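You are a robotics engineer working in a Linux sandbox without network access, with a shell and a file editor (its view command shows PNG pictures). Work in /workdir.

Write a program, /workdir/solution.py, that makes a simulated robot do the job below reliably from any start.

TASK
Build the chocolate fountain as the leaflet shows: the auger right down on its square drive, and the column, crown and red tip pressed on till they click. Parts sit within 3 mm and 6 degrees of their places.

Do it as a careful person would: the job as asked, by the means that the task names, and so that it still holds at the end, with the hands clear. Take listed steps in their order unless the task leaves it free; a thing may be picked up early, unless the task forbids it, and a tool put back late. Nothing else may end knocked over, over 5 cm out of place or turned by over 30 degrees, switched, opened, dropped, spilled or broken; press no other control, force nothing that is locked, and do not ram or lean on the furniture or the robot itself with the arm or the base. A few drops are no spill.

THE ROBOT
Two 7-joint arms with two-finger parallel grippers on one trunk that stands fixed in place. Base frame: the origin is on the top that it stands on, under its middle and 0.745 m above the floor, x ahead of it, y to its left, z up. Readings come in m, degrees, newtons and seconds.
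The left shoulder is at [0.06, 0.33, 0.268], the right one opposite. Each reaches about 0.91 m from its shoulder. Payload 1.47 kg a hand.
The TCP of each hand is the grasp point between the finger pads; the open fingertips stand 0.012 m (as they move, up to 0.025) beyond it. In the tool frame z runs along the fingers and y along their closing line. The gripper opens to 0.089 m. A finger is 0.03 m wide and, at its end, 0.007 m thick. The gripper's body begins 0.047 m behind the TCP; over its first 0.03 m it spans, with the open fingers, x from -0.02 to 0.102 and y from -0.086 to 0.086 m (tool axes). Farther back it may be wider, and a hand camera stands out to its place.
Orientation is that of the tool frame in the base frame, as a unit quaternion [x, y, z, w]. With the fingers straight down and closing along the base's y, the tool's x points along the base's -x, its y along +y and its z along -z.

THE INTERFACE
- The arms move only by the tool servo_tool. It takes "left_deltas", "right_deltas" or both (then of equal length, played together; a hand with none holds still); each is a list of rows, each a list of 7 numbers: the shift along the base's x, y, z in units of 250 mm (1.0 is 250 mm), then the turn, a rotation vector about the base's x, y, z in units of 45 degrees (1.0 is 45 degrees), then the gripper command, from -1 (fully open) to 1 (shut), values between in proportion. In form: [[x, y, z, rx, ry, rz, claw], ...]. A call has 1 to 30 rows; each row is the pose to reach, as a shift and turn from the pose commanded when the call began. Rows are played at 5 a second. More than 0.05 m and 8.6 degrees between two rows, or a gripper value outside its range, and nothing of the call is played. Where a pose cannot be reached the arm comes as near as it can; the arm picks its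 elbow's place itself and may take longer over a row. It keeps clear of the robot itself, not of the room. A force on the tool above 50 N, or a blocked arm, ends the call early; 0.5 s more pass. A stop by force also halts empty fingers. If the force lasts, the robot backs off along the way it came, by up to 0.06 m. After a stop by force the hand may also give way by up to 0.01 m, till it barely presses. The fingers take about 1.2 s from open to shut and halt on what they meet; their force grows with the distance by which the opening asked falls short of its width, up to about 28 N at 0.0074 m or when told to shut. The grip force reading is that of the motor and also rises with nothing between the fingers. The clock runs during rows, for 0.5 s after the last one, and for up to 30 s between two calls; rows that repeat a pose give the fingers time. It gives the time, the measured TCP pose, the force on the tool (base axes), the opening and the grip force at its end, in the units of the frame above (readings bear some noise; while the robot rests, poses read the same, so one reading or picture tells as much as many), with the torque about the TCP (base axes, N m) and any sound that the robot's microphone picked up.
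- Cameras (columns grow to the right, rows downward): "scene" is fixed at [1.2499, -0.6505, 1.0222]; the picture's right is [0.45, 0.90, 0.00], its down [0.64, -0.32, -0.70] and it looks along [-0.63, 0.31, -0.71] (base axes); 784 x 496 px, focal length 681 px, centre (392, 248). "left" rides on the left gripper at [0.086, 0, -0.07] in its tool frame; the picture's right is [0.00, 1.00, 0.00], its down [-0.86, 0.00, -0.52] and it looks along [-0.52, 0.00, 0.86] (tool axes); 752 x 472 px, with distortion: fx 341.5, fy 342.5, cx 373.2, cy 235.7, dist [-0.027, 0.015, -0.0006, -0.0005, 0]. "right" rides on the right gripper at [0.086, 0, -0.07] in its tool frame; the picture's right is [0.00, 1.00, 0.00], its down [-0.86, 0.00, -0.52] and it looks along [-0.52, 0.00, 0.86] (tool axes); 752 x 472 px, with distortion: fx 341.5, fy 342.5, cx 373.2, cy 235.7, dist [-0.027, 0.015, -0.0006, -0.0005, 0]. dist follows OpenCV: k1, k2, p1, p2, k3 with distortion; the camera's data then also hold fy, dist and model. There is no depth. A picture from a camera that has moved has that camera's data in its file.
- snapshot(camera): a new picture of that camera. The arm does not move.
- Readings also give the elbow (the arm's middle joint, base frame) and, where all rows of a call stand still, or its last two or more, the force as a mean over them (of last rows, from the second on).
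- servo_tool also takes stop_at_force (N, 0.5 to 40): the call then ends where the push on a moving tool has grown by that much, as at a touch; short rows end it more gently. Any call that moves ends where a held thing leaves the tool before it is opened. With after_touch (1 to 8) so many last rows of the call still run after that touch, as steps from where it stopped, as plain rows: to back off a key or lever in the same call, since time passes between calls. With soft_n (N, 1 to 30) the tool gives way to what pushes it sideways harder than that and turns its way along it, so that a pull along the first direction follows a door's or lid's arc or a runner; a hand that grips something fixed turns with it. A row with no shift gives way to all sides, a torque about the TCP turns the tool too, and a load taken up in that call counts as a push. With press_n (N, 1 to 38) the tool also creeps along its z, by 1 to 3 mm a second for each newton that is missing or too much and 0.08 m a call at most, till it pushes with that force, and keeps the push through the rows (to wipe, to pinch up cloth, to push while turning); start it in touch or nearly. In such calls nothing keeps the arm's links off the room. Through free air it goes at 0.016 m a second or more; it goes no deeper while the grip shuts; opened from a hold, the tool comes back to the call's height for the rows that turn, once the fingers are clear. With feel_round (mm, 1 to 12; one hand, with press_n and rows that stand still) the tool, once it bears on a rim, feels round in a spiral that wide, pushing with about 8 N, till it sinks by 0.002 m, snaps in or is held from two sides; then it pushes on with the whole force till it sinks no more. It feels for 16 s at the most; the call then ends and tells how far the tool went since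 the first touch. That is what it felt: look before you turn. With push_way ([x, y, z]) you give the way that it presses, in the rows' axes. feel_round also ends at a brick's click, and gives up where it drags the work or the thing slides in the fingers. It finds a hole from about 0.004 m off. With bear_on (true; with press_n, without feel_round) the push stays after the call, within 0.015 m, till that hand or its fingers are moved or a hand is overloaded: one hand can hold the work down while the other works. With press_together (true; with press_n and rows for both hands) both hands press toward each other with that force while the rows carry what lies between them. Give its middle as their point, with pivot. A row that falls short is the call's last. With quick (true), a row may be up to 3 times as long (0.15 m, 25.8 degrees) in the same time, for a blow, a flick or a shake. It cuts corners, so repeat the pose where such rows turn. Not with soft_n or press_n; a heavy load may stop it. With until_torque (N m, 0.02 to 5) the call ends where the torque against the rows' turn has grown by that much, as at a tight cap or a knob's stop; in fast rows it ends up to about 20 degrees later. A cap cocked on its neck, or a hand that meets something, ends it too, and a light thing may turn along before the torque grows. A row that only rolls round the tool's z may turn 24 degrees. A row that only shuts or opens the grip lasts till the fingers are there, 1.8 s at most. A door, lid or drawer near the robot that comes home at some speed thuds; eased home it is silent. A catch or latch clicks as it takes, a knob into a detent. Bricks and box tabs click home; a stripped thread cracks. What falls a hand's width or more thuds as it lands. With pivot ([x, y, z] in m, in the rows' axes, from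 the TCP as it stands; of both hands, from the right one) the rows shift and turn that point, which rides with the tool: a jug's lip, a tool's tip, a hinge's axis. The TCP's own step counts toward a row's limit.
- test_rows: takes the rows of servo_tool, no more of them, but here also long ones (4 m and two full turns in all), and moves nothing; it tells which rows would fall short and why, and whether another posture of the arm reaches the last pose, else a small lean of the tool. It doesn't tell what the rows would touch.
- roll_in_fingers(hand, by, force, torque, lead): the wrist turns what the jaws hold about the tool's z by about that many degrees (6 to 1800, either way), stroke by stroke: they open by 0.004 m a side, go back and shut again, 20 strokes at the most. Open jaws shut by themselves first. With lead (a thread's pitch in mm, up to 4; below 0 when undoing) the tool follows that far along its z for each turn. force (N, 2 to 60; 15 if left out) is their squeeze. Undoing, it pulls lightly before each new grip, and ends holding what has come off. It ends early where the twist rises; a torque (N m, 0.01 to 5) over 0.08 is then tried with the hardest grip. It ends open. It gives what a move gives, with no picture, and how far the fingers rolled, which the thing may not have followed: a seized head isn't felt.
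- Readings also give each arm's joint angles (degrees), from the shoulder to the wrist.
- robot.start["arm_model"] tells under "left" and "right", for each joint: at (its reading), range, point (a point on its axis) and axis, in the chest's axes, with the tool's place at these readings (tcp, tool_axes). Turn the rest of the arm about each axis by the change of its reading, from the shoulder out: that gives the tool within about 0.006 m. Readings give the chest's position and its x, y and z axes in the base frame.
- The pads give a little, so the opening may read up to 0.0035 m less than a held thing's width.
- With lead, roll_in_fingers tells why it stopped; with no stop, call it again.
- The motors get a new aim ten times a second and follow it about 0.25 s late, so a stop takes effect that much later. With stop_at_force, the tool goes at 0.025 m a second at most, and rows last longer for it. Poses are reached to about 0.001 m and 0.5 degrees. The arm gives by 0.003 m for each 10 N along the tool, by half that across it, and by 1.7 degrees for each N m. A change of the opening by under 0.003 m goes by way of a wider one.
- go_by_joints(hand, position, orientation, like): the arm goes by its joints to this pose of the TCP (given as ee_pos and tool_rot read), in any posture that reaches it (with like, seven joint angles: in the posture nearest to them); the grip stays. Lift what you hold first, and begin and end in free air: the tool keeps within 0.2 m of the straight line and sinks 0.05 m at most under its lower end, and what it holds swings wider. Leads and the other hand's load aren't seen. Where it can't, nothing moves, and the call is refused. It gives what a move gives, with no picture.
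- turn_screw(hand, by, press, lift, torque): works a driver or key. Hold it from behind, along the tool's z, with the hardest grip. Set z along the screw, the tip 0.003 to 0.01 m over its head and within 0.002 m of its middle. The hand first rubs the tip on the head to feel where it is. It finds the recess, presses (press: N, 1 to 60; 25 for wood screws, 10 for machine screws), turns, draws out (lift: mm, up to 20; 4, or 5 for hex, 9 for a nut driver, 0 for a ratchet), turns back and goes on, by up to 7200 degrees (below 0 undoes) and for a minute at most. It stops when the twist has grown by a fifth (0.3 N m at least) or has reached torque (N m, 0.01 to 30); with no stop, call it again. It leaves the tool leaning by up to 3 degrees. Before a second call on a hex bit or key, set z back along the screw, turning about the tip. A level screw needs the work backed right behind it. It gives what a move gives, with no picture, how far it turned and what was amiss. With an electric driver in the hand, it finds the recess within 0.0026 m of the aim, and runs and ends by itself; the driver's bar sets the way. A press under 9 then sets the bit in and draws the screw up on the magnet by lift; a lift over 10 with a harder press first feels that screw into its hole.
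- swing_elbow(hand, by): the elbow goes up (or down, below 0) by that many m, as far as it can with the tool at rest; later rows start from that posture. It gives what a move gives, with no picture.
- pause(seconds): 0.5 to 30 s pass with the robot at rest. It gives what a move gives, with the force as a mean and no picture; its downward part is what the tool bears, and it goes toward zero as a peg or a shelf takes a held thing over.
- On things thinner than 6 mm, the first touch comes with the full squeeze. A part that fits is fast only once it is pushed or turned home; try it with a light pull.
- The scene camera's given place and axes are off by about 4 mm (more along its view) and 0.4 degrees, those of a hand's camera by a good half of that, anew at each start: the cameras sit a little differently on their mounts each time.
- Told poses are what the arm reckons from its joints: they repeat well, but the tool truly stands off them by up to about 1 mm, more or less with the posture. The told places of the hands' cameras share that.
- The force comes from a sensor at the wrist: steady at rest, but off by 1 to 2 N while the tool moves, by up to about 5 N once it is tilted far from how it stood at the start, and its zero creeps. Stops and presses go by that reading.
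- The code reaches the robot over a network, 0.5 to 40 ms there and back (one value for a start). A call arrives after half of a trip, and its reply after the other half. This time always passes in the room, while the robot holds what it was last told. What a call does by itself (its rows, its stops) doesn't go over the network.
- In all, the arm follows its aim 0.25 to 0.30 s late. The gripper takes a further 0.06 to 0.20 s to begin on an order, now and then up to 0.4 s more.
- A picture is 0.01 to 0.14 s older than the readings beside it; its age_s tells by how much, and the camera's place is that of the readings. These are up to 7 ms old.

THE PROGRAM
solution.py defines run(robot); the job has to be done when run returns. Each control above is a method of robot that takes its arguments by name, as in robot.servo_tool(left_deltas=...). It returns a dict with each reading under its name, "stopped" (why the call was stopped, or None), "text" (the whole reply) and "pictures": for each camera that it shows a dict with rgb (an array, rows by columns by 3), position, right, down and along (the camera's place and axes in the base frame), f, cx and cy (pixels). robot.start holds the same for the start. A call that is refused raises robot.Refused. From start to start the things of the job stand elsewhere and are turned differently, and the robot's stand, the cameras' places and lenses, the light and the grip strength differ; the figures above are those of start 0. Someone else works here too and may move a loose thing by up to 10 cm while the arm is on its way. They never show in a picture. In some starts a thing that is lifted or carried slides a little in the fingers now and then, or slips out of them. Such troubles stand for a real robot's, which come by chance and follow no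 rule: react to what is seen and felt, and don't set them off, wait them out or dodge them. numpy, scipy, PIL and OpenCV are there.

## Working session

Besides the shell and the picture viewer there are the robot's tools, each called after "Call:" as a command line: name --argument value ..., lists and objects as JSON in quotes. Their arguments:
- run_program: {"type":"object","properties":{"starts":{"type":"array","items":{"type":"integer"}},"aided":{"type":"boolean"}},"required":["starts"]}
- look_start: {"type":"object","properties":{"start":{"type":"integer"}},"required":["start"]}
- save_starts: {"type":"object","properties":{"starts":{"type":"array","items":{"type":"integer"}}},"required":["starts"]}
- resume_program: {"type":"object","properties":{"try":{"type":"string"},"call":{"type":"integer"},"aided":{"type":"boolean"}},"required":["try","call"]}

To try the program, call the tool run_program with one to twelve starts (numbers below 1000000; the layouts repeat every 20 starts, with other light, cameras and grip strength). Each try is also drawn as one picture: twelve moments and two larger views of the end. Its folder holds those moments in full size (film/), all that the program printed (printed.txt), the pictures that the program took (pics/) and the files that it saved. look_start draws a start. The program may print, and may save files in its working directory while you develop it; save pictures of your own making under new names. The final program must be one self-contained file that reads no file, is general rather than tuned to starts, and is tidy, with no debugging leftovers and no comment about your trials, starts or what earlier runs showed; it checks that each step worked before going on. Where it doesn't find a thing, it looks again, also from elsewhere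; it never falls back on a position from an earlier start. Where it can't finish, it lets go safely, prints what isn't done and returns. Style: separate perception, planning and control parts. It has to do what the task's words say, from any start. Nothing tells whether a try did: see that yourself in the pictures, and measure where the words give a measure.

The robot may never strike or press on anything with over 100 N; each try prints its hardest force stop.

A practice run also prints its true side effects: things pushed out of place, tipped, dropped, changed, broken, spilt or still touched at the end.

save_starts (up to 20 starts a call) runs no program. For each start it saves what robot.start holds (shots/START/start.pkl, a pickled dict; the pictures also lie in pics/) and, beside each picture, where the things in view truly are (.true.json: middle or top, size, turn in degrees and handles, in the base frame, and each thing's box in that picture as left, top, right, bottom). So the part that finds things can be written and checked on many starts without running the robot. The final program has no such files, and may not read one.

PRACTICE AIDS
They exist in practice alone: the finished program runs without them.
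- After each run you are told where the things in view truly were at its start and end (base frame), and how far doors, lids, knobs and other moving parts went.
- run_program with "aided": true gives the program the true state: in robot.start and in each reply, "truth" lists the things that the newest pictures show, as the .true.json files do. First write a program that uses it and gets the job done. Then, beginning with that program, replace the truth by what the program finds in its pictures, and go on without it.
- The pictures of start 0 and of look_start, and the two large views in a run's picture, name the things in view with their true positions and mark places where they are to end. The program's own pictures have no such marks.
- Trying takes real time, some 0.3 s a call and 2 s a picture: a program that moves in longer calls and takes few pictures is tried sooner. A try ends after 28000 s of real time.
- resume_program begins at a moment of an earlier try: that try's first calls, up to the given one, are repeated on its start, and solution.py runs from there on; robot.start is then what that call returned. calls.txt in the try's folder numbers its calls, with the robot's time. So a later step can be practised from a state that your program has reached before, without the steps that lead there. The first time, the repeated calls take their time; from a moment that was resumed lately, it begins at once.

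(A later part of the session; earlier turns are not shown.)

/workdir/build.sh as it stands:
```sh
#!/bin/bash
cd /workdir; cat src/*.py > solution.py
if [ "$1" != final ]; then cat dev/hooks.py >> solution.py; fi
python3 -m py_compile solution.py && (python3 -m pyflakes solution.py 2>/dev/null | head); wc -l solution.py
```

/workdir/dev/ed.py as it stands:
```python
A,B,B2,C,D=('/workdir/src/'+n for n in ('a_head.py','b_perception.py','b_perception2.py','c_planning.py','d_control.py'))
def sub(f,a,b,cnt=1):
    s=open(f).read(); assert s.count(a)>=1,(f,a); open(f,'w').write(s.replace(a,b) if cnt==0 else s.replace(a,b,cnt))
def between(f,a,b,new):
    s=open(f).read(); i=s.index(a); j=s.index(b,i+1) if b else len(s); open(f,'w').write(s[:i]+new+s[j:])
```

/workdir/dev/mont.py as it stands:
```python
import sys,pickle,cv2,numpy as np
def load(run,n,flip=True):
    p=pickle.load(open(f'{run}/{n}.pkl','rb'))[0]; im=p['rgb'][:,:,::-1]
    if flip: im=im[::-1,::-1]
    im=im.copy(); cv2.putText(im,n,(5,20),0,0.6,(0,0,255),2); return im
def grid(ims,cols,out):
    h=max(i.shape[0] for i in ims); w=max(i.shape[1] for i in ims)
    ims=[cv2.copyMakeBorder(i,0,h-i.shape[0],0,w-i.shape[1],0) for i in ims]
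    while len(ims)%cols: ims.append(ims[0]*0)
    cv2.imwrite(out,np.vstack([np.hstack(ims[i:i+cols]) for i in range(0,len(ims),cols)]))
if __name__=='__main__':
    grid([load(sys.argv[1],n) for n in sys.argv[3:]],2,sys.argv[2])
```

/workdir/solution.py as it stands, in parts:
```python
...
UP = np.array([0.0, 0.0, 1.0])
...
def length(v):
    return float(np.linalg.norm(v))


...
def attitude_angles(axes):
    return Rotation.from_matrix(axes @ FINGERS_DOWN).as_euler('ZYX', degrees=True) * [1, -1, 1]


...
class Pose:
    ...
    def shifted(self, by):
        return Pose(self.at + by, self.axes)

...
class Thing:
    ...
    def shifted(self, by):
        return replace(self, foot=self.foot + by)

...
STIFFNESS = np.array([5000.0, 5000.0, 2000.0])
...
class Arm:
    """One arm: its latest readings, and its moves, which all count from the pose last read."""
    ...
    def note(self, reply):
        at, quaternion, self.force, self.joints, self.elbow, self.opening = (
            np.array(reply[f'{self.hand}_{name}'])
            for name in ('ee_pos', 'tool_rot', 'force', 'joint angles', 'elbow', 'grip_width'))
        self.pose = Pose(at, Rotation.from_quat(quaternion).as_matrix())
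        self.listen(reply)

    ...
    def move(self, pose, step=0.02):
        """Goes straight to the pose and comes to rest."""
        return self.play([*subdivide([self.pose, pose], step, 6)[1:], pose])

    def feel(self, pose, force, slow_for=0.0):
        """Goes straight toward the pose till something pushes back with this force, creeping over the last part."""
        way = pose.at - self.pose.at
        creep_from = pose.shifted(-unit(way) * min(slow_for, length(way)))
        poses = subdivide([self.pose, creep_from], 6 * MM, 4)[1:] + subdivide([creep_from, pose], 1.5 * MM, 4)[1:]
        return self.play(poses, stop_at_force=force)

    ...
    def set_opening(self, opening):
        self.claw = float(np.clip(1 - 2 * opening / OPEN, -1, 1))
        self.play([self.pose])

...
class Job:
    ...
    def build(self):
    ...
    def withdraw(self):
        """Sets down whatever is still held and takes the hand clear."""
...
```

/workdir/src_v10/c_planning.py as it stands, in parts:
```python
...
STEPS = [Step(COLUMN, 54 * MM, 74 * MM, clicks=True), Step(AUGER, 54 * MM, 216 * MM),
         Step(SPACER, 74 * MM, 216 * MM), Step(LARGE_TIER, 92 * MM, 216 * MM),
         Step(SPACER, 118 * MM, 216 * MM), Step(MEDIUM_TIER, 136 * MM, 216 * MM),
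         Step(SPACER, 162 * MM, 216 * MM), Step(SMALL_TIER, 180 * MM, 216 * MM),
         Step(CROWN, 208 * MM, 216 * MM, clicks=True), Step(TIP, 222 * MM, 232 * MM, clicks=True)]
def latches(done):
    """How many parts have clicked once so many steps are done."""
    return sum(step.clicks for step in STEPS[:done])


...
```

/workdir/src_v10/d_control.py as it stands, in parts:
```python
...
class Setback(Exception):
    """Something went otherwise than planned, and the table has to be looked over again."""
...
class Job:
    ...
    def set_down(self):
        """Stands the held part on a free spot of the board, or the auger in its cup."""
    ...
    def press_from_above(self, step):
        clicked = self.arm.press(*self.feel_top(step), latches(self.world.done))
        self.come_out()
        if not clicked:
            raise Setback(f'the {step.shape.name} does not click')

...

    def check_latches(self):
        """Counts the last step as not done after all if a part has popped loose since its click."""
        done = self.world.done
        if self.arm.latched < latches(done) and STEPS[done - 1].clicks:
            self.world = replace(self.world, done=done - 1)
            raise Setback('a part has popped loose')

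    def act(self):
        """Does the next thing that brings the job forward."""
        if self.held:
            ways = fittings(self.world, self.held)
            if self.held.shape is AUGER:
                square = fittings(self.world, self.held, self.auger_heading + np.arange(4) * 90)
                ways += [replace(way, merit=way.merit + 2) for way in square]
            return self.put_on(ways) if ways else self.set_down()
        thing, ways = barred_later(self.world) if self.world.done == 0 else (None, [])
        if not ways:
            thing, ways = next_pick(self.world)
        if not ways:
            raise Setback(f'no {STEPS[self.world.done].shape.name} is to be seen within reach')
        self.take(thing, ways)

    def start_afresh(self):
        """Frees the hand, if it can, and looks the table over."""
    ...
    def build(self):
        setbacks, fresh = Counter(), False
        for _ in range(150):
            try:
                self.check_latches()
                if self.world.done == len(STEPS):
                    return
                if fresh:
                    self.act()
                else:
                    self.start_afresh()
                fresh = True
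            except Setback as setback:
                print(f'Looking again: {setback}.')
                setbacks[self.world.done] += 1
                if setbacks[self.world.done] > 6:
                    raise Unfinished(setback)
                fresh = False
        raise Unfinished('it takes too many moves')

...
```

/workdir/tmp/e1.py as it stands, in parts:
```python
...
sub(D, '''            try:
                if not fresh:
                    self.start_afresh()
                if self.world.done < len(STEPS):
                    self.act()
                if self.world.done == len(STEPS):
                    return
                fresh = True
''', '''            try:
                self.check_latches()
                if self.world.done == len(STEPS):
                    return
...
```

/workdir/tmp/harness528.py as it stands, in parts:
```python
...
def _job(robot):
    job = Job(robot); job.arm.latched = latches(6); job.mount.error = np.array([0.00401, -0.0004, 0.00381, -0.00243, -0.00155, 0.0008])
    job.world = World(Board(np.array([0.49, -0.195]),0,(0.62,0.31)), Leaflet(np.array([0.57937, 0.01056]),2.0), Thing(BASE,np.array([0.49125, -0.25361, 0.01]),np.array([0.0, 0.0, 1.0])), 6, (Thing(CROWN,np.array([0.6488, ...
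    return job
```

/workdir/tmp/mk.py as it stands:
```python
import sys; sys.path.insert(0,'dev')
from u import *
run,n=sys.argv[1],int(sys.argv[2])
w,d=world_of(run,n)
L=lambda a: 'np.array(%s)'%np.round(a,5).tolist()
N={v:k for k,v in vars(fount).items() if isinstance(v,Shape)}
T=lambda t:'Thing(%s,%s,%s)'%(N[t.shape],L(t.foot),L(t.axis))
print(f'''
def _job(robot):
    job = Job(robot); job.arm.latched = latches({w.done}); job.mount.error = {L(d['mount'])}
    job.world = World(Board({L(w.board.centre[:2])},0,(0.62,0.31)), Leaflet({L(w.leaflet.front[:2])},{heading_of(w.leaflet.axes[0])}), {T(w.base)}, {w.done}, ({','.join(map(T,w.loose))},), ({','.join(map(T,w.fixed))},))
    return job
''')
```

```bash
cd /workdir; grep -h "lower<go_home" runs/031_*/log.txt | awk '{print}' | cut -c1-200 | head -60; grep -l "pop" runs/*/log.txt
```

```text
 97.1 #44 feel<lower<go_home [ 590.5 -256.3  239. ] [104.6  10.3  -0.3] F [ 0.4 -0.2 -0.9] w29.7 q   foot[ 591.1 -253.5   74. ]  
153.8 #82 feel<lower<go_home [ 590.5 -259.5  394.2] [89.6 30.1 -0.3] F [ 0.3  0.  -0.7] w11.6 q   foot[ 591.7 -255.1  216.4]  
160.1 #83 feel<lower<go_home [ 590.3 -259.3  257.4] [89.6 30.1 -0.3] F [-0.1 -0.2 -0.9] w11.6 q   foot[ 591.5 -254.9   79.6]  
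194.0 #102 feel<lower<go_home [ 591.6 -262.4  249.1] [105.1  42.    0.1] F [ 0.3 -0.7 -0.3] w40.5 q   foot[ 590.1 -254.6  216.4]  
199.9 #103 feel<lower<go_home [ 591.3 -262.5  120.6] [105.1  42.    0.1] F [ 0.5 -0.4 -0.7] w40.5 q   foot[ 589.8 -254.7   87.9]  
232.4 #122 feel<lower<go_home [ 584.7 -250.1  259.4] [-45.   42.1  -0.1] F [ 0.3  0.1 -1. ] w40.5 q   foot[ 590.7 -253.4  215.4]  
237.6 #123 feel<lower<go_home [ 584.9 -250.1  150.8] [-45.1  42.4   0.1] F [-0.3  0.  -1.4] w40.5 q   foot[ 591.1 -253.5  106.8]  
273.0 #145 feel<lower<go_home [ 587.8 -259.8  248.4] [60.3 41.8  0.1] F [ 0.3 -0.1 -0.8] w42.1 q   foot[ 590.7 -254.1  215.7]  
277.2 #146 feel<lower<go_home [ 587.9 -260.   164.5] [60.3 41.8  0.1] F [ 0.3 -0.2 -0.6] w42.1 q   foot[ 590.8 -254.3  131.8]  
309.4 #164 feel<lower<go_home [ 585.6 -250.4  259.5] [-45.1  41.8   0.1] F [ 0.1  0.4 -1.2] w42.1 q   foot[ 591.9 -253.9  216.3]  
312.8 #165 feel<lower<go_home [ 585.5 -250.3  192.8] [-45.   41.8   0.1] F [ 0.2  0.4 -1. ] w42.1 q   foot[ 591.8 -253.8  149.6]  
338.3 #181 feel<lower<go_home [ 589.8 -246.2  248.3] [-89.9  41.8  -0.5] F [-0.4 -0.2 -0.6] w42.1 q   foot[ 591.  -253.9  216.1]  
340.6 #182 feel<lower<go_home [ 590.  -246.7  207.9] [-89.9  41.8  -0.6] F [ 0.2  0.1 -0.2] w42.1 q   foot[ 591.2 -254.4  175.7]  
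368.2 #201 feel<lower<go_home [ 591.4 -262.9  259.1] [104.9  42.1   0. ] F [ 0.5 -0.7 -1.1] w41.6 q   foot[ 590.1 -254.1  215.7]  
369.9 #202 feel<lower<go_home [ 591.6 -263.   237.2] [104.9  42.1   0. ] F [ 0.8 -0.3 -1. ] w41.6 q   foot[ 590.3 -254.2  193.8]  
431.2 #242 feel<lower<go_home [ 591.2 -257.8  251.2] [120.2  15.4  -0.2] F [ 0.8 -1.9 -0.4] w55.6 q   foot[ 591.2 -254.9  221.3]  
513.4 #294 feel<lower<go_home [ 592.  -261.2  273.6] [104.8  30.    0.3] F [ 0.3 -0.7  2.5] w17.5 q   foot[ 591.3 -255.7  237.5]  
107.0 #52 feel<lower<go_home [ 492.  -253.9  238.6] [-150.1   10.1    0. ] F [ 0.  -0.3 -1. ] w30.1 q   foot[ 490.4 -254.5   73.2]  
137.7 #75 feel<lower<go_home [ 488.5 -258.5  394.1] [59.9 29.7 -0.4] F [ 0.4 -0.1 -0.5] w11.9 q   foot[ 492.1 -255.8  215.9]  
143.1 #76 feel<lower<go_home [ 488.  -258.6  283.3] [59.9 29.7 -0.4] F [ 0.  -0.4 -0.1] w11.9 q   foot[ 491.6 -255.9  105.1] stopped in row 20 (right hand): the force on the tool changed by as mu 
144.9 #77 feel<lower<go_home [ 488.2 -258.9  258. ] [59.9 29.7 -0.4] F [ 0.3 -0.3 -0.7] w11.9 q   foot[ 491.8 -256.2   79.8]  
186.5 #100 feel<lower<go_home [ 485.4 -249.9  254.6] [-44.8  42.   -0.2] F [-1.1  0.3  0.9] w41.3 q   foot[ 491.4 -254.1  222.5] stopped in row 9 (right hand): the force on the tool changed by as muc 
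188.2 #101 feel<lower<go_home [ 485.1 -250.   249. ] [-44.6  42.1  -0.2] F [-0.7  0.   1.4] w41.3 q   foot[ 491.1 -254.2  216.9]  
191.3 #102 feel<lower<go_home [ 485.4 -250.   194.9] [-44.6  42.1  -0.2] F [-1.2 -0.1  1.2] w41.3 q   foot[ 491.4 -254.2  162.8] stopped in row 11 (right hand): the force on the tool changed by as mu 
195.0 #103 feel<lower<go_home [ 485.4 -249.9  124.6] [-44.6  42.1  -0.2] F [-1.  -0.1  0.8] w41.3 q   foot[ 491.4 -254.1   92.5] stopped in row 14 (right hand): the force on the tool changed by as mu 
195.9 #104 feel<lower<go_home [ 485.3 -249.9  120.5] [-44.6  42.1  -0.2] F [-1.1  0.1  1.1] w41.3 q   foot[ 491.3 -254.1   88.4]  
219.4 #119 feel<lower<go_home [ 484.9 -250.5  260.1] [-45.   42.2   0.1] F [-0.8  0.3  0.4] w40.3 q   foot[ 491.  -254.9  216.1]  
224.6 #120 feel<lower<go_home [ 484.7 -250.3  149.7] [-44.9  42.3   0.1] F [ 0.3 -0.9  0.6] w40.3 q   foot[ 490.8 -254.7  105.8]  
276.0 #149 feel<lower<go_home [ 490.3 -246.9  248.2] [-89.7  41.8  -0. ] F [-1.  -0.2  0.9] w42.0 q   foot[ 491.5 -254.8  215.4]  
280.1 #150 feel<lower<go_home [ 489.9 -246.8  165.1] [-89.7  41.8  -0. ] F [-1.2 -0.4  0.8] w42.0 q   foot[ 491.1 -254.7  132.3]  
314.3 #172 feel<lower<go_home [ 486.8 -261.6  260.2] [60.3 42.3  0.1] F [ 0.4 -0.2 -0.6] w40.9 q   foot[ 490.7 -256.   215.8]  
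317.7 #173 feel<lower<go_home [ 487.  -261.2  194.7] [60.3 42.2  0. ] F [ 0.7 -0.1 -0.9] w40.9 q   foot[ 490.9 -255.7  150.3]  
344.2 #189 feel<lower<go_home [ 488.5 -262.2  249.1] [74.9 41.8  0. ] F [ 0.6 -0.6 -0.8] w41.3 q   foot[ 491.1 -255.9  216.5]  
346.6 #190 feel<lower<go_home [ 488.5 -261.8  208.5] [74.9 41.8  0. ] F [ 0.6 -0.4 -0.3] w41.3 q   foot[ 491.1 -255.5  175.9]  
370.4 #205 feel<lower<go_home [ 496.5 -261.5  260. ] [134.7  42.2   0.1] F [ 0.6 -1.5 -1.6] w41.6 q   foot[ 491.6 -255.6  216. ]  
372.0 #206 feel<lower<go_home [ 496.4 -261.4  237.9] [134.8  42.1   0. ] F [ 0.6 -1.4 -1.6] w41.6 q   foot[ 491.5 -255.5  193.9]  
396.9 #223 feel<lower<go_home [ 491.1 -255.7  252.1] [134.9  -0.1  -0.1] F [-0.6 -0.2 -0.1] w53.9 q   foot[ 492.3 -255.1  224.3] stopped in row 7 (right hand): the force on the tool changed by as muc 
398.3 #224 feel<lower<go_home [ 490.9 -255.7  251.9] [134.9  -0.1  -0.1] F [-0.1 -0.3  0. ] w53.9 q   foot[ 492.1 -255.1  224.1] stopped in row 3 (right hand): the force on the tool changed by as muc 
403.1 #228 feel<lower<go_home [ 491.  -255.6  249.1] [134.9  -0.2   0.3] F [-0.1 -0.3  0.2] w53.9 q   foot[ 492.5 -255.3  221.2]  
480.2 #272 feel<lower<go_home [ 490.9 -237.4  265.2] [ 89.2 -65.6  -0.8] F [-1.5 -0.9  2.8] w17.8 q   foot[ 492.4 -254.7  237.5] stopped in row 8 (right hand): the force on the tool changed by as muc 
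481.4 #273 feel<lower<go_home [ 491.  -237.3  265.2] [ 88.9 -65.6  -1.1] F [-1.4 -0.6  4.3] w17.8 q   foot[ 492.6 -254.6  237.5]  
 98.8 #53 feel<lower<go_home [ 590.3 -256.3  239.1] [-105.    10.2    0.1] F [ 0.5 -0.2 -0.9] w29.7 q   foot[ 590.8 -256.8   74. ]  
148.0 #87 feel<lower<go_home [ 590.  -261.4  394.2] [89.8 29.9 -0. ] F [-0.6  0.2 -0.9] w11.9 q   foot[ 590.3 -257.6  215.9]  
154.3 #88 feel<lower<go_home [ 590.  -261.3  257.9] [90.1 30.1 -0.3] F [-0.5  0.2 -0.8] w11.9 q   foot[ 590.9 -257.    79.6]  
187.2 #106 feel<lower<go_home [ 592.2 -263.7  248.4] [105.1  41.9  -0.6] F [-0.7  0.3 -0.7] w41.3 q   foot[ 590.8 -255.5  215.7]  
193.0 #107 feel<lower<go_home [ 592.  -263.5  121.2] [105.2  41.9  -0.6] F [-0.9  0.3 -0.6] w41.3 q   foot[ 590.6 -255.3   88.4]  
226.8 #127 feel<lower<go_home [ 586.7 -250.8  260.6] [-45.   42.4  -0.1] F [ 0.5 -0.2 -0.9] w42.1 q   foot[ 591.8 -256.   216.7]  
232.0 #128 feel<lower<go_home [ 586.2 -250.7  148.9] [-45.   42.4  -0.1] F [ 0.6 -0.1 -0.8] w42.1 q   foot[ 591.3 -255.9  105. ]  
258.1 #144 feel<lower<go_home [ 590.4 -248.8  248.6] [-90.   42.3  -0.2] F [ 1.  -0.9  0.6] w41.6 q   foot[ 591.2 -255.7  216.2]  
262.2 #145 feel<lower<go_home [ 590.8 -248.4  164.3] [-90.1  42.4  -0.1] F [ 1.3 -0.8  0.2] w41.6 q   foot[ 591.7 -255.4  131.9]  
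288.8 #164 feel<lower<go_home [ 586.9 -250.5  260.7] [-45.   41.9   0.1] F [ 0.6 -0.4 -1. ] w40.8 q   foot[ 592.2 -255.7  216.6]  
292.2 #165 feel<lower<go_home [ 586.5 -250.4  193.6] [-45.   41.9   0.1] F [ 0.5 -0.8 -0.7] w40.8 q   foot[ 591.8 -255.6  149.5]  
316.8 #181 feel<lower<go_home [ 586.3 -250.5  248.4] [-44.7  42.2  -0.6] F [ 1.  -0.6 -0.3] w41.3 q   foot[ 591.2 -255.2  216.1]  
319.1 #182 feel<lower<go_home [ 586.4 -250.4  208. ] [-44.7  42.2  -0.6] F [ 0.7 -0.7 -0.3] w41.3 q   foot[ 591.3 -255.1  175.7]  
345.7 #199 feel<lower<go_home [ 590.1 -248.   259.4] [-90.1  41.9  -0.3] F [ 1.3 -0.5  0.2] w42.1 q   foot[ 590.6 -255.9  216.1]  
347.4 #200 feel<lower<go_home [ 590.3 -248.2  237.5] [-90.1  41.9  -0.3] F [ 1.1 -0.9  0. ] w42.1 q   foot[ 590.8 -256.1  194.2]  
425.2 #254 feel<lower<go_home [ 588.9 -253.1  253.5] [-44.9  29.9  -0.1] F [ 0.5 -0.3 -0.4] w54.8 q   foot[ 590.8 -255.1  221.1]  
510.8 #308 feel<lower<go_home [ 590.3 -250.8  273.7] [-89.7  28.7  -0.5] F [ 1.4 -0.9  0.6] w17.5 q   foot[ 591.5 -255.2  237.7] stopped in row 8 (right hand): the force on the tool changed by as muc 
512.0 #309 feel<lower<go_home [ 590.7 -250.6  273.7] [-89.8  28.6  -0.4] F [ 1.3 -0.6  2.8] w17.5 q   foot[ 591.9 -255.   237.7]  
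111.4 #57 feel<lower<go_home [ 491.2 -254.9  243.6] [165.    9.9   0. ] F [-0.1  0.3 -0.5] w29.2 q   foot[ 490.3 -253.6   74.4]  
runs/011_start40/log.txt
runs/011_start43/log.txt
runs/013_start42/log.txt
runs/013_start46/log.txt
runs/013_start49/log.txt
runs/013_start51/log.txt
runs/013_start53/log.txt
runs/013_start55/log.txt
runs/014_start71/log.txt
runs/014_start77/log.txt
runs/018_start200/log.txt
runs/022_start3187/log.txt
runs/032_start3187/log.txt
```

```bash
cd /workdir; python3 - <<'E'
import sys; sys.path.insert(0,'dev')
from ed import *
between(D,"    def check_latches(self):","    def act(self):",'''    def latch_again(self):
        """Sees to a part that has popped loose since its click: the last one put on if that clicks, else the column."""
        done = self.world.done
        if STEPS[done - 1].clicks:
            self.world = replace(self.world, done=done - 1)
            raise Setback('a part has popped loose')
        if self.held:
            self.set_down()
        else:
            self.press_from_above(STEPS[0])

''')
sub(D,'''                self.check_latches()
                if self.world.done == len(STEPS):
                    return
                if fresh:
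                    self.act()
                else:
                    self.start_afresh()
                fresh = True
''','''                if not fresh:
                    self.start_afresh()
                elif self.arm.latched < latches(self.world.done):
                    self.latch_again()
                elif self.world.done < len(STEPS):
                    self.act()
                else:
                    return
                fresh = True
''')
E
./build.sh; grep -n "LOOK 3[5-9]\|LOOK 4[0-1]" -A1 runs/031_start3181/log.txt | cut -c1-220; python3 tmp/mk.py 031_start3181 40 > tmp/job601.py; cat tmp/job601.py; cat dev/u.py | head -60
```

```text
2264 solution.py
264:343.5 #185 LOOK 35 put_on
265-343.5 #185    locate find_on_fountain<find_on_fountain<put_on spacer@[ 591.9 -254.1  171.4] t0.3 s0.79 moved [ 0.3 -0.  -0.6] 0.3deg
--
273:351.6 #191 LOOK 36 sight<take
274-351.6 #191    locate find_near<sight<take small tier@[308.9 -20.3   5.5] t11.2 s0.70 moved [ 0.1 -0.5 -0.1] 0.6deg
--
277:355.9 #194 LOOK 37 sight<take
278-355.9 #194    locate find_near<sight<take small tier@[308.8 -20.3   5.6] t11.3 s0.70 moved [-0.1 -0.   0.1] 0.2deg
--
284:364.0 #199 LOOK 38 line_up<put_on
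285-364.0 #199    inhand small tier@[ 591.7 -252.1  256.1] t0.2 s0.57 moved [0.5 2.  0. ] 0.2deg
--
293:372.7 #205 LOOK 39 put_on
294-372.7 #205    locate find_on_fountain<find_on_fountain<put_on small tier@[ 590.2 -253.8  189.4] t0.1 s0.61 moved [-0.4  0.7 -0.6] 0.1deg
--
299:378.8 #208 LOOK 40 sight<take
300-378.8 #208    locate find_near<sight<take crown@[ 356.  -100.6    9.7] t0.2 s0.78 moved [ 1.  -0.6 -0.3] 0.2deg
--
303:383.1 #211 LOOK 41 sight<take
304-383.1 #211    locate find_near<sight<take crown@[ 356.3 -101.     9.8] t0.2 s0.72 moved [ 0.3 -0.4 -0.2] 0.2deg

def _job(robot):
    job = Job(robot); job.arm.latched = latches(8); job.mount.error = np.array([0.00167, 0.00201, -0.00098, -0.00091, -0.00081, 0.00303])
    job.world = World(Board(np.array([0.59, -0.195]),0,(0.62,0.31)), Leaflet(np.array([0.69368, 0.00751]),1.0), Thing(BASE,np.array([0.59058, -0.2545, 0.01]),np.array([0.0, 0.0, 1.0])), 8, (Thing(TIP,np.array([0.60587, -0.10626, 0.01]),np.array([0.0, 0.0, 1.0])),Thing(CROWN,np.array([0.355, -0.1, 0.01]),np.array([-0.0, -0.0, 1.0])),), (Thing(PEG,np.array([0.39071, -0.30425, 0.01]),np.array([0.0, 0.0, 1.0])),Thing(CUP,np.array([0.82007, -0.0857, 0.01]),np.array([0.0, 0.0, 1.0])),))
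    return job

import sys,pickle,glob,time,json,types
sys.path.insert(0,'/workdir/dev')
from mont import grid
def src(): return ''.join(open(f).read() for f in sorted(glob.glob('/workdir/src/*.py')))
open('/workdir/tmp/fount.py','w').write(src()); sys.path.insert(0,'/workdir/tmp')
import fount
from fount import *
np.set_printoptions(precision=2,suppress=True,linewidth=200)
CAMAX=np.array([[0,1,0],[-0.856,0,-0.517],[-0.517,0,0.856]]).T
def mkview(pic,w,mount):
    A=np.array([pic[k] for k in('right','down','along')]).T; R=Rotation.from_matrix(A@CAMAX.T).as_matrix()
    return View(pic,Pose(np.array(pic['position'])-R@CAMERA,R),w,mount)
def old(run,n,w,mount): return mkview(pickle.load(open(f'/workdir/runs/{run}/{n}.pkl','rb'))[0],w,mount)
def draw(v,things,crop=None,size=None,mask=False,others=True,label=None):
    im=(255*(v.rgb[...,::-1]/255)**0.8).astype(np.uint8).copy()
    if mask: im[cv2.morphologyEx(v.fingers.astype(np.uint8),cv2.MORPH_GRADIENT,np.ones((2,2)))>0]=(255,0,255)
    P=[contour(t,v,[o for o in things if o is not t] if others else ())[1] for t in things]
    lo=np.zeros(2,int); hi=v.size; f=1
    if crop is not None:
        t=crop; A=v.project(t.middle+np.array([[a*t.shape.radius,b*t.shape.radius,c*t.shape.height/2] for a in(-1,1) for b in(-1,1) for c in(-1,1)])@np.array([*across(t.axis),t.axis]))
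        c=(A.min(0)+A.max(0))/2; h=min((A.max(0)-A.min(0)).max()/2+6,300); lo=(c-h).astype(int); hi=lo+int(2*h); f=size/int(2*h)
        im=cv2.warpAffine(im,np.array([[f,0,(0.5-lo[0])*f-0.5],[0,f,(0.5-lo[1])*f-0.5]]),(size,size),flags=cv2.INTER_CUBIC)
    for p in P:
        for q in ((p-lo+0.5)*f-0.5).clip(-99,9999): cv2.circle(im,(int(q[0]*16),int(q[1]*16)),14,(0,255,0),-1,cv2.LINE_AA,4)
    im=im[::-1,::-1].copy()
    if label: cv2.putText(im,label,(4,16),0,0.5,(0,0,255),1)
    return im
NAMES={'white auger':AUGER,'brown spacer':SPACER,'large fountain tier':LARGE_TIER,'medium fountain tier':MEDIUM_TIER,'small fountain tier':SMALL_TIER,'fountain column':COLUMN,'copper crown':CROWN,'red auger tip':TIP,'chocolate fountain base':BASE}
def survey(n):
    d=pickle.load(open(f'/workdir/data/survey_{n}.pkl','rb')); m=Mount()
    views=[mkview(v[0],OPEN,m) for v in d['views']]; T={}
    for tl in [d['start']['truth'],d['scene'][1]]+[v[2] for v in d['views']]:
        for t in tl: T[(t['name'],round(t['centre'][0],2),round(t['centre'][1],2))]=t
    return views,m,list(T.values())
def true_thing(t):
    s=NAMES[t['name']]; return Thing(s,np.array(t['centre'])-UP*s.height/2)
ALL=sorted(int(f.split('_')[-1][:-4]) for f in glob.glob('/workdir/data/survey_*.pkl'))
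def layout(n):
    T={}
    for f in glob.glob(f'/workdir/shots/{n}/pics/*.true.json'):
        for t in json.load(open(f))['things']: T[(t['name'],round(t['centre'][0],2),round(t['centre'][1],2))]=t
    T=list(T.values()); b=true_thing([t for t in T if t['name']=='chocolate fountain base'][0]); c=b.foot[:2]+[0,0.06]
    B=Board(c,0,(0.62,0.31)); lf=([t for t in T if 'leaflet' in t['name']] or [dict(centre=[0.6,0.12,0],yaw=0)])[0]
    low=np.array([0,-0.55]); P=ground_grid(low,(1.15,0.2),0.002); L=(P[...,:2]-lf['centre'][:2])@np.array([level(lf['yaw'])[:2],level(lf['yaw']+90)[:2]]).T
    S=Leaflet((np.array(lf['centre'])-0.0965*level(lf['yaw']+90))[:2],lf['yaw']); loose=[]
    for t in T:
        if t['name'] in NAMES and NAMES[t['name']] is not BASE:
            s=NAMES[t['name']]; m=np.array(t['centre']); ax=UP.copy()
            if t['tilt']>2: ax=B.beyond(m)[1]*np.sin(np.radians(t['tilt']))+UP*np.cos(np.radians(t['tilt']))
            th=Thing(s,m-ax*s.height/2,ax)
            if t['tilt']>2: th=Thing(s,th.foot*[1,1,0]+UP*s.foot_radius*np.sin(np.radians(t['tilt'])),ax)
            loose.append(th)
    return World(B,S,b,0,tuple(loose),(Thing(CUP,np.r_[c+[.23,.11],.01]),Thing(PEG,np.r_[c+[-.2,-.11],.01])))
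SH={s.name:s for s in (BASE,COLUMN,AUGER,SPACER,LARGE_TIER,MEDIUM_TIER,SMALL_TIER,CROWN,TIP,CUP,PEG)}
def vload(run,n,mount=None):
    d=pickle.load(open(f'/workdir/runs/{run}/v{n:03d}.pkl','rb'))
    if mount is None: mount=Mount(); mount.error=d['mount'].copy()
    v=View(dict(d['pic'],rgb=cv2.imdecode(d['jpg'],1)),Pose(d['at'],d['axes']),d['w'],mount)
    d['things']=[Thing(SH[a],b,c) for a,b,c in d['things']]
    d['held']=d['held'] and Thing(SH[d['held'][0]],*d['held'][1:])
```

```bash
cd /workdir; sed -i 's/job.arm.latched = latches(8); job.mount.error = .*$/job.arm.latched = 0/' tmp/job601.py; cat tmp/job601.py >> solution.py; cat >> solution.py <<'E'
def _run(robot):
    job = _job(robot)
    try:
        job.build()
    except Unfinished as u:
        print('unfinished', u)
    job.withdraw()
E
python3 -m py_compile solution.py
```

```text
(no output)
```

Call:
resume_program --try "038_start601" --call 204

```text
start 601: the program ran to its end; ended at 485 s after 71 calls; force stops 0; side effects: none; picture: runs/045_start601/film.png
truly, at the start (base frame, m): white auger middle [0.82, -0.085, 0.099], turned 0.0 degrees; brown spacer middle [0.311, -0.26, 0.019], turned -165.0 degrees; large fountain tier middle [0.48, -0.1, 0.023], turned 0.0 degrees; brown spacer middle [0.347, -0.172, 0.019], turned 64.0 degrees; medium fountain tier middle [0.702, -0.091, 0.023], turned 74.0 degrees; brown spacer middle [0.731, -0.375, 0.009], turned 118.0 degrees; small fountain tier middle [0.308, -0.018, 0.019], turned 173.0 degrees; fountain column middle [0.37, -0.38, 0.081], turned -67.0 degrees; copper crown middle [0.732, -0.213, 0.019], turned -22.0 degrees; red auger tip middle [0.605, -0.107, 0.02], turned 41.0 degrees; chocolate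 fountain leaflet middle [0.692, 0.104, 0.133], turned 1.0 degrees; chocolate fountain base middle [0.59, -0.255, 0.052], turned 0.0 degrees; blue party board middle [0.59, -0.195, 0.028], turned 0.0 degrees
truly, at the end (base frame, m): white auger middle [0.59, -0.255, 0.153], turned 92.0 degrees; large fountain tier middle [0.59, -0.256, 0.115], turned 0.0 degrees; brown spacer middle [0.59, -0.256, 0.181], turned 96.0 degrees; medium fountain tier middle [0.59, -0.256, 0.159], turned 45.0 degrees; small fountain tier middle [0.59, -0.256, 0.203], turned 98.0 degrees; fountain column middle [0.59, -0.255, 0.145], turned -67.0 degrees; copper crown middle [0.59, -0.255, 0.227], turned 39.0 degrees; red auger tip middle [0.59, -0.255, 0.242], turned 41.0 degrees; chocolate fountain base middle [0.59, -0.255, 0.052], turned 0.0 degrees
t 485.4 wall 380 looks 13
```

```bash
cd /workdir; grep -v "locate\|fountain \|inhand" runs/045_start601/log.txt | cut -c1-200 | sed -n 1,200p | grep -n "press\|HEARD\|SETBACK\|feel_top"
```

```text
24:401.4 #17 HOVER feel_top<press_from_above<latch_again k 3 merit 2.00 slack 3.2
25:403.0 #18 set_opening<feel_top<press_from_above [ 586.8 -258.9  280.6] [105.    0.1   0.1] F [-0.4 -0.1 -0.3] w17.9 q    
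26:407.0 #19 feel<feel_top<press_from_above [ 587.  -258.   249.5] [105.    0.1   0.1] F [-0.7  0.   0.6] w17.9 q   stopped in row 17 (right hand): the force on the tool changed by as mu HEARD snap
27:408.4 #20 feel<press<press_from_above [ 587.  -257.9  249.5] [105.    0.1   0.1] F [-0.7 -0.1  0.5] w18.4 q   stopped in row 4 (right hand): the force on the tool changed by as muc 
28:409.5 #21 move<come_out<press_from_above [ 586.1 -258.1  281.1] [105.    0.1   0.1] F [-0.6 -0.1 -0.1] w17.9 q    
45:433.3 #36 feel<press<go_home [ 592.5 -259.8  248.8] [135.   14.9   0.1] F [-0.6  0.   0.4] w55.7 q   foot[ 589.4 -259.6  216. ] stopped in row 7 (right hand): the force on the tool changed by as muc 
46:434.2 #37 move<press<go_home [ 592.4 -260.   248.6] [135.   14.9  -0. ] F [-0.7  0.7  2.1] w55.7 q   foot[ 589.4 -259.7  215.8]  
47:435.2 #38 move<press<go_home [ 592.5 -259.3  247.7] [135.   14.9  -0. ] F [-0.9  1.3  2.6] w55.7 q   foot[ 589.5 -259.   214.9]  HEARD snap
69:463.8 #58 move<press<go_home [ 590.1 -255.2  268.1] [-120.    -0.7    0.2] F [-0.8  0.1  4.7] w17.7 q   foot[ 591.2 -253.9  236.6]  
70:464.8 #59 move<press<go_home [ 590.9 -255.2  267.7] [-120.    -0.7    0.2] F [-0.8 -0.2  5.7] w17.7 q   foot[ 592.  -253.9  236.2]  
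71:465.7 #60 move<press<go_home [ 590.5 -255.4  267.2] [-120.    -0.8    0.3] F [-0.8 -0.1  6.5] w17.7 q   foot[ 591.6 -254.1  235.7]  
72:466.7 #61 move<press<go_home [ 590.5 -255.2  266.6] [-120.    -0.8    0.3] F [-1.  -0.1  6.8] w17.7 q   foot[ 591.6 -253.9  235.1]  
73:467.7 #62 move<press<go_home [ 590.7 -255.2  263.8] [-120.1   -0.6    0.3] F [-0.9 -0.1  5.8] w17.7 q   foot[ 591.8 -254.   232.2]  HEARD snap
79:473.4 #67 HOVER feel_top<seat_auger<secure k 12 merit 2.00 slack 21.2
80:474.1 #68 set_opening<feel_top<seat_auger [ 589.6 -255.8  306.1] [-120.1   -0.     0. ] F [-0.9  0.1 -0.4] w0.0 q    
81:478.3 #69 feel<feel_top<seat_auger [ 590.7 -255.5  274.6] [-120.   -0.    0.] F [-0.9  0.2  0.3] w0.0 q   stopped in row 17 (right hand): the force on the tool changed by as mu 
```

```bash
cd /workdir; grep -ho "HEARD.*" runs/*/log.txt | sed 's/[0-9.]\+/N/g' | sort | uniq -c | sort -rn | head -30; grep -h "HEARD.*pop" runs/*/log.txt | cut -c1-250
```

```text
    251 HEARD snap
     43 HEARD thud
     21 HEARD pop
      2 HEARD thud, thud
      2 HEARD snap, pop
      1 HEARD thud, thud, thud, thud
      1 HEARD thud, thud, thud
      1 HEARD snap, snap
302.4 #145 move<put_on [ 484.9 -263.   273.3] [59.7 42.2  0.3] F [-0.4  0.  -1.8] w40.3 q   foot[ 488.4 -255.7  240.7]  HEARD pop
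636.4 #295 feel<lower<put_on [ 535.5 -264.4  215. ] [60.2 45.6 -0.2] F [ 0.   0.  -0.6] w41.3 q   foot[ 540.1 -257.2  183.2] stopped in row 8 (right hand): the force on the tool changed by as muc HEARD pop
280.6 #138 move<put_on [ 588.9 -245.   272.7] [-90.   44.8  -0.1] F [ 0.2  0.7 -0.9] w40.8 q   foot[ 589.1 -253.   240.3]  HEARD pop
423.2 #220 move<put_on [ 586.2 -244.4  271.7] [-75.4  45.2   0.2] F [ 0.   0.5 -1.1] w41.2 q   foot[ 588.4 -252.2  239.8]  HEARD pop
609.1 #338 move<put_on [ 589.2 -244.4  273.6] [-90.   45.2  -0.3] F [ 0.1  1.  -0.6] w40.8 q   foot[ 589.1 -255.8  240.7]  HEARD pop
137.1 #64 move<put_on [ 496.  -261.8  272.6] [135.3  45.    0.2] F [-0.1 -0.1  0. ] w40.3 q   foot[ 488.6 -256.1  239.9]  HEARD pop
157.7 #81 move<put_on [ 496.3 -261.3  272.4] [135.2  46.4  -0. ] F [-0.3  0.1 -0.1] w40.3 q   foot[ 489.2 -256.1  240.5]  HEARD pop
182.0 #102 feel<lower<go_home [ 495.7 -260.5  231.1] [134.8  46.2   0.5] F [ 0.   0.  -0.1] w40.3 q   foot[ 488.1 -255.5  199.4] stopped in row 3 (right hand): the force on the tool changed by as muc HEARD pop
184.9 #104 feel<lower<go_home [ 495.8 -260.6  204.4] [134.7  46.2   0.7] F [-0.2  0.4 -0.2] w40.3 q   foot[ 488.2 -255.7  172.7] stopped in row 5 (right hand): the force on the tool changed by as muc HEARD pop
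291.1 #132 move<put_on [ 585.5 -245.1  271.5] [-60.   47.1  -0.4] F [ 0.  -0.8 -0.3] w42.0 q   foot[ 589.8 -253.   239.7]  HEARD pop
480.4 #231 feel<lower<go_home [ 589.5 -244.8  237.4] [-89.1  46.1  -0.8] F [ 0.2 -1.2 -0.7] w40.7 q   foot[ 589.4 -254.5  203.8] stopped in row 4 (right hand): the force on the tool changed by as muc HEARD pop
131.2 #62 feel<lower<go_home [ 483.5 -248.4  215.7] [-44.5  45.8  -0.6] F [ 1.7 -0.8 -1.3] w42.0 q   foot[ 489.4 -255.4  183.9] stopped in row 7 (right hand): the force on the tool changed by as muc HEARD pop
466.2 #257 travel<hover<set_down [ 405.3 -120.8  244.3] [-33.1   0.8   0.8] F [-0.3 -1.   5.3] w17.6 q [18, -14, 12, 129, 3, 63, -118]  foot[ 406.5 -118.5  217. ] stopped in row 6 (right hand): the force on the tool passed its limit  HEARD pop
487.2 #269 travel<hover<set_down [ 408.2 -117.1  234.2] [-38.1   0.6   1.5] F [ 0.6 -1.3  4. ] w17.6 q [20, -13, 10, 130, 2, 61, -112]  foot[ 409.7 -114.6  207. ] stopped in row 7 (right hand): the force on the tool passed its limit  HEARD pop
493.2 #272 travel<hover<set_down [ 408.7 -118.3   96. ] [-29.5  -1.   -0.4] F [-12.2   6.3  26.6] w17.6 q [20, 1, 10, 139, 0, 40, -119]  foot[ 408.7 -116.    68.7]  HEARD pop
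173.3 #81 feel<lower<go_home [ 588.2 -246.2  215.8] [-75.   44.9  -0.2] F [ 0.3  0.1 -0.3] w41.6 q   foot[ 590.8 -254.5  183.4] stopped in row 3 (right hand): the force on the tool changed by as muc HEARD pop
459.1 #236 move<put_on [ 542.7 -263.3  271.9] [105.   45.1  -0.2] F [-1.1  0.8  0.4] w42.0 q   foot[ 539.4 -255.3  240.5]  HEARD pop
328.4 #174 feel<press<go_home [ 492.4 -253.9  263.3] [-120.1    0.3   -0.3] F [-0.3  0.2  1.2] w17.1 q   foot[ 493.3 -256.5  230.4] stopped in row 10 (right hand): the force on the tool changed by as mu HEARD snap, pop
300.2 #136 raise_elbow<travel<hover [841.9  -4.3  92.4] [-122.6  -47.     4.9] F [-1.1 -0.4 -0.6] w52.0 q [5, 74, 32, 47, 2, 24, -52]   HEARD pop
415.7 #179 travel<hover<take [826.1  -9.3 124.9] [-126.4  -46.5    6.4] F [-0.9 -0.3  0.8] w52.0 q [-8, 74, 53, 59, -46, 22, -17]  stopped in row 23 (right hand): the arm was blocked; the commanded pos HEARD pop
414.7 #237 feel<press<go_home [ 492.7 -255.3  263.8] [119.9   0.5   1.1] F [-0.3  0.6  1.1] w18.0 q   foot[ 493.5 -254.3  232. ] stopped in row 10 (right hand): the force on the tool changed by as mu HEARD snap, pop
751.6 #410 set_opening<take [ 468.8 -270.5  257.8] [102.2  13.  -33. ] F [-4.1  0.2  5.1] w22.7 q    HEARD pop
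751.5 #1 set_opening [ 468.9 -270.4  256.8] [102.2  13.  -32.9] F [-3.9  0.1  4.9] w22.7 q    HEARD pop
```

```bash
cd /workdir; ./build.sh final; cat >> solution.py <<'E'

def run(robot):
    np.set_printoptions(precision=1, suppress=True)
    arm = Arm(robot, 'right'); arm.claw = 1.0
    for k in range(16):
        r = robot.servo_tool(right_deltas=[[0, 0, -0.0015 / 0.25, 0, 0, 0, 1]] * 3); arm.note(r)
        print(r['time_s'], arm.pose.at * 1e3, attitude_angles(arm.pose.axes), arm.force, r['right_torque'], arm.opening, 'HEARD', r.get('heard'), r.get('stopped'))
E
python3 -m py_compile solution.py
```

```text
2124 solution.py
```

Call:
resume_program --try "038_start601" --call 141

```text
start 601: the program ran to its end; ended at 286 s after 16 calls; force stops 0; side effects: choc spacer is still touched; picture: runs/046_start601/film.png
truly, at the start (base frame, m): white auger middle [0.82, -0.085, 0.099], turned 0.0 degrees; brown spacer middle [0.311, -0.26, 0.019], turned -165.0 degrees; large fountain tier middle [0.48, -0.1, 0.023], turned 0.0 degrees; brown spacer middle [0.347, -0.172, 0.019], turned 64.0 degrees; medium fountain tier middle [0.702, -0.091, 0.023], turned 74.0 degrees; brown spacer middle [0.731, -0.375, 0.009], turned 118.0 degrees; small fountain tier middle [0.308, -0.018, 0.019], turned 173.0 degrees; fountain column middle [0.37, -0.38, 0.081], turned -67.0 degrees; copper crown middle [0.732, -0.213, 0.019], turned -22.0 degrees; red auger tip middle [0.605, -0.107, 0.02], turned 41.0 degrees; chocolate fountain leaflet middle [0.692, 0.104, 0.133], turned 1.0 degrees; chocolate fountain base middle [0.59, -0.255, 0.052], turned 0.0 degrees; blue party board middle [0.59, -0.195, 0.028], turned 0.0 degrees
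truly, at the end (base frame, m): white auger middle [0.59, -0.256, 0.153], turned 92.0 degrees; large fountain tier middle [0.59, -0.256, 0.115], turned 0.0 degrees; brown spacer middle [0.347, -0.172, 0.019], turned 64.0 degrees; medium fountain tier middle [0.702, -0.091, 0.023], turned 74.0 degrees; brown spacer middle [0.59, -0.256, 0.207], turned 118.0 degrees; small fountain tier middle [0.308, -0.018, 0.019], turned 173.0 degrees; fountain column middle [0.59, -0.255, 0.145], turned -66.0 degrees; copper crown middle [0.355, -0.098, 0.019], turned 69.0 degrees; red auger tip middle [0.605, -0.107, 0.02], turned 41.0 degrees; chocolate fountain base middle [0.59, -0.255, 0.052], turned 0.0 degrees; blue party board middle [0.59, -0.195, 0.028], turned 0.0 degrees; chocolate fountain leaflet middle [0.692, 0.104, 0.133], turned 1.0 degrees
269.2 [ 584.  -263.8  251.1] [59.6 42.1 -0.1] [ 0.6  1.2 -0.2] [0.33, -0.25, -0.06] 0.0421 HEARD None None
270.3 [ 584.2 -263.9  249.8] [59.6 42.1  0.1] [-0.1  1.4 -0.2] [0.34, -0.21, -0.03] 0.0421 HEARD None None
271.5 [ 583.9 -263.7  248. ] [59.6 42.1  0.1] [0.5 1.  0.1] [0.36, -0.23, -0.03] 0.0421 HEARD None None
272.6 [ 584.3 -263.9  246.5] [59.7 42.1  0.2] [ 0.   1.3 -0.2] [0.35, -0.21, -0.02] 0.0421 HEARD None None
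273.8 [ 583.8 -263.5  245. ] [59.8 42.2 -0. ] [0.6 1.2 0.3] [0.33, -0.24, -0.04] 0.0421 HEARD None None
274.9 [ 584.5 -263.6  243.5] [59.7 42.1  0.2] [-0.1  1.5 -0.1] [0.3, -0.22, -0.05] 0.0421 HEARD None None
276.1 [ 584.4 -263.6  241.8] [59.7 42.1  0.2] [0.  1.6 0. ] [0.31, -0.19, -0.03] 0.0421 HEARD None None
277.3 [ 584.3 -263.4  240.8] [59.8 42.2 -0. ] [0.5 1.3 0.1] [0.32, -0.23, -0.05] 0.0421 HEARD None None
278.4 [ 584.3 -263.5  239.2] [59.8 42.1 -0.2] [1.5 2.2 0.1] [0.36, -0.25, -0.05] 0.0421 HEARD None None
279.6 [ 584.3 -263.1  237.9] [59.8 42.1 -0.2] [0.6 1.8 0.7] [0.3, -0.23, -0.04] 0.0421 HEARD None None
280.7 [ 584.4 -263.6  236.6] [59.9 42.1 -0.1] [0.1 2.5 0.9] [0.31, -0.22, -0.05] 0.0421 HEARD None None
281.9 [ 584.5 -263.2  235.6] [59.8 42.1 -0.2] [0.2 1.9 0.5] [0.32, -0.24, -0.06] 0.0421 HEARD None None
283.0 [ 584.4 -263.4  234.7] [59.8 42.1 -0.2] [-0.2  1.8  1.3] [0.31, -0.21, -0.04] 0.0421 HEARD None None
284.2 [ 584.4 -263.5  233.4] [60.  42.2 -0.1] [-1.2  2.6  2.5] [0.31, -0.18, -0.02] 0.0421 HEARD None None
285.3 [ 584.2 -263.3  231.6] [59.8 42.3 -0.1] [1.2 2.3 0.9] [0.33, -0.22, -0.03] 0.0421 HEARD None None
286.5 [ 584.6 -263.7  230.3] [59.8 42.1  0. ] [-2.   1.6  2.9] [0.33, -0.13, 0.0] 0.0421 HEARD None None
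```

```bash
cd /workdir; ./build.sh final; cat >> solution.py <<'E'

def run(robot):
    np.set_printoptions(precision=1, suppress=True)
    arm = Arm(robot, 'right'); arm.claw = 1.0; free = np.array([-0.5, -0.6, -1.0])
    note = Arm.note
    def n(self, r):
        note(self, r)
        print(r['time_s'], arm.pose.at * 1e3, attitude_angles(arm.pose.axes), arm.force, r['right_torque'], arm.opening, 'HEARD', r.get('heard'), (r.get('stopped') or '')[:20])
    Arm.note = n
    for k in range(7):
        arm.feel(arm.pose.shifted((0.1645 - arm.pose.at[2]) * UP), 4, 1.0)
        sideways = (arm.force - free) * [1, 1, 0]
        if length(sideways) > 2:
            arm.move(arm.pose.shifted(sideways / STIFFNESS))
        if arm.pose.at[2] < 0.166: break
E
python3 -m py_compile solution.py
```

```text
2124 solution.py
```

Call:
resume_program --try "038_start601" --call 141

```text
start 601: the program ran to its end; ended at 290 s after 9 calls; force stops 0; side effects: choc spacer is still touched; picture: runs/047_start601/film.png
truly, at the start (base frame, m): white auger middle [0.82, -0.085, 0.099], turned 0.0 degrees; brown spacer middle [0.311, -0.26, 0.019], turned -165.0 degrees; large fountain tier middle [0.48, -0.1, 0.023], turned 0.0 degrees; brown spacer middle [0.347, -0.172, 0.019], turned 64.0 degrees; medium fountain tier middle [0.702, -0.091, 0.023], turned 74.0 degrees; brown spacer middle [0.731, -0.375, 0.009], turned 118.0 degrees; small fountain tier middle [0.308, -0.018, 0.019], turned 173.0 degrees; fountain column middle [0.37, -0.38, 0.081], turned -67.0 degrees; copper crown middle [0.732, -0.213, 0.019], turned -22.0 degrees; red auger tip middle [0.605, -0.107, 0.02], turned 41.0 degrees; chocolate fountain leaflet middle [0.692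, 0.104, 0.133], turned 1.0 degrees; chocolate fountain base middle [0.59, -0.255, 0.052], turned 0.0 degrees; blue party board middle [0.59, -0.195, 0.028], turned 0.0 degrees
truly, at the end (base frame, m): white auger middle [0.59, -0.256, 0.153], turned 92.0 degrees; large fountain tier middle [0.59, -0.256, 0.115], turned 0.0 degrees; brown spacer middle [0.347, -0.172, 0.019], turned 64.0 degrees; medium fountain tier middle [0.702, -0.091, 0.023], turned 74.0 degrees; brown spacer middle [0.59, -0.256, 0.142], turned 118.0 degrees; small fountain tier middle [0.308, -0.018, 0.019], turned 173.0 degrees; fountain column middle [0.59, -0.255, 0.145], turned -66.0 degrees; copper crown middle [0.355, -0.098, 0.019], turned 69.0 degrees; red auger tip middle [0.605, -0.107, 0.02], turned 41.0 degrees; chocolate fountain base middle [0.59, -0.255, 0.052], turned 0.0 degrees; blue party board middle [0.59, -0.195, 0.028], turned 0.0 degrees; chocolate fountain leaflet middle [0.692, 0.104, 0.133], turned 1.0 degrees
271.8 [ 584.6 -263.4  232.8] [59.6 42.  -0. ] [ 0.9  1.5 -0.6] [0.3, -0.22, -0.05] 0.0421 HEARD None stopped in row 16 (r
272.8 [ 584.5 -263.4  232.7] [59.6 42.  -0. ] [ 0.7  1.4 -0.6] [0.31, -0.22, -0.05] 0.0421 HEARD None 
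274.3 [ 584.6 -263.2  231.4] [59.7 41.9  0. ] [-0.8  0.2 -1.3] [0.27, -0.21, -0.04] 0.0421 HEARD None stopped in row 5 (ri
277.8 [ 584.7 -263.1  213.6] [59.6 42.  -0. ] [ 1.7  1.7 -1.8] [0.29, -0.23, -0.07] 0.0421 HEARD None stopped in row 15 (r
278.8 [ 584.6 -263.1  213.7] [59.6 42.  -0. ] [ 1.6  1.8 -1.7] [0.29, -0.21, -0.06] 0.0421 HEARD None 
282.3 [ 584.7 -263.3  197.5] [59.8 42.1  0. ] [-0.5  0.  -1.7] [0.25, -0.2, -0.05] 0.0421 HEARD None stopped in row 15 (r
286.1 [ 584.7 -263.2  178.4] [59.7 42.1  0.2] [-0.5  0.  -1.7] [0.27, -0.22, -0.06] 0.0421 HEARD None stopped in row 17 (r
287.8 [ 584.7 -263.2  176.4] [59.7 42.1  0.2] [-0.9 -0.5 -1.7] [0.26, -0.22, -0.05] 0.0421 HEARD None stopped in row 6 (ri
290.4 [ 584.8 -263.2  165.4] [59.7 42.1  0.2] [-0.4 -0.1 -1.8] [0.27, -0.22, -0.05] 0.0421 HEARD None stopped in row 9 (ri
```

```bash
cd /workdir; ./build.sh final; cat >> solution.py <<'E'

def run(robot):
    np.set_printoptions(precision=1, suppress=True)
    arm = Arm(robot, 'right'); arm.claw = 1.0; free = np.array([-0.5, -0.6, -1.0])
    note = Arm.note
    def n(self, r):
        note(self, r)
        print(r['time_s'], arm.pose.at * 1e3, attitude_angles(arm.pose.axes), arm.force, r['right_torque'], arm.opening, r['right_gripper_force'], 'HEARD', r.get('heard'), (r.get('stopped') or '')[:20])
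    Arm.note = n
    arm.set_opening(0.040)
    for k in range(7):
        arm.feel(arm.pose.shifted((0.1645 - arm.pose.at[2]) * UP), 4, 1.0)
        sideways = (arm.force - free) * [1, 1, 0]
        if length(sideways) > 2:
            arm.move(arm.pose.shifted(sideways / STIFFNESS))
        if arm.pose.at[2] < 0.166: break
E
python3 -m py_compile solution.py
```

```text
2124 solution.py
```

Call:
resume_program --try "038_start601" --call 141

```text
start 601: the program ran to its end; ended at 282 s after 3 calls; force stops 0; side effects: choc spacer is still touched; picture: runs/048_start601/film.png
truly, at the start (base frame, m): white auger middle [0.82, -0.085, 0.099], turned 0.0 degrees; brown spacer middle [0.311, -0.26, 0.019], turned -165.0 degrees; large fountain tier middle [0.48, -0.1, 0.023], turned 0.0 degrees; brown spacer middle [0.347, -0.172, 0.019], turned 64.0 degrees; medium fountain tier middle [0.702, -0.091, 0.023], turned 74.0 degrees; brown spacer middle [0.731, -0.375, 0.009], turned 118.0 degrees; small fountain tier middle [0.308, -0.018, 0.019], turned 173.0 degrees; fountain column middle [0.37, -0.38, 0.081], turned -67.0 degrees; copper crown middle [0.732, -0.213, 0.019], turned -22.0 degrees; red auger tip middle [0.605, -0.107, 0.02], turned 41.0 degrees; chocolate fountain leaflet middle [0.692, 0.104, 0.133], turned 1.0 degrees; chocolate fountain base middle [0.59, -0.255, 0.052], turned 0.0 degrees; blue party board middle [0.59, -0.195, 0.028], turned 0.0 degrees
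truly, at the end (base frame, m): white auger middle [0.59, -0.255, 0.153], turned 92.0 degrees; large fountain tier middle [0.59, -0.256, 0.115], turned 0.0 degrees; brown spacer middle [0.347, -0.172, 0.019], turned 64.0 degrees; medium fountain tier middle [0.702, -0.091, 0.023], turned 74.0 degrees; brown spacer middle [0.59, -0.256, 0.144], turned 119.0 degrees; small fountain tier middle [0.308, -0.018, 0.019], turned 173.0 degrees; fountain column middle [0.59, -0.255, 0.145], turned -66.0 degrees; copper crown middle [0.355, -0.098, 0.019], turned 69.0 degrees; red auger tip middle [0.605, -0.107, 0.02], turned 41.0 degrees; chocolate fountain base middle [0.59, -0.255, 0.052], turned 0.0 degrees; blue party board middle [0.59, -0.195, 0.028], turned 0.0 degrees; chocolate fountain leaflet middle [0.692, 0.104, 0.133], turned 1.0 degrees
269.3 [ 584.  -264.3  251.6] [59.8 42.1  0. ] [ 0.7  1.2 -1.2] [0.28, -0.2, -0.04] 0.0421 4.8 HEARD None 
275.9 [ 584.  -264.4  208.7] [59.8 42.1  0. ] [-0.4 -0.9 -1.2] [0.24, -0.17, -0.04] 0.0421 4.4 HEARD None 
282.4 [ 583.8 -264.2  165.6] [59.6 42.1  0.1] [-0.8 -1.  -1. ] [0.25, -0.22, -0.07] 0.0421 4.5 HEARD None
```

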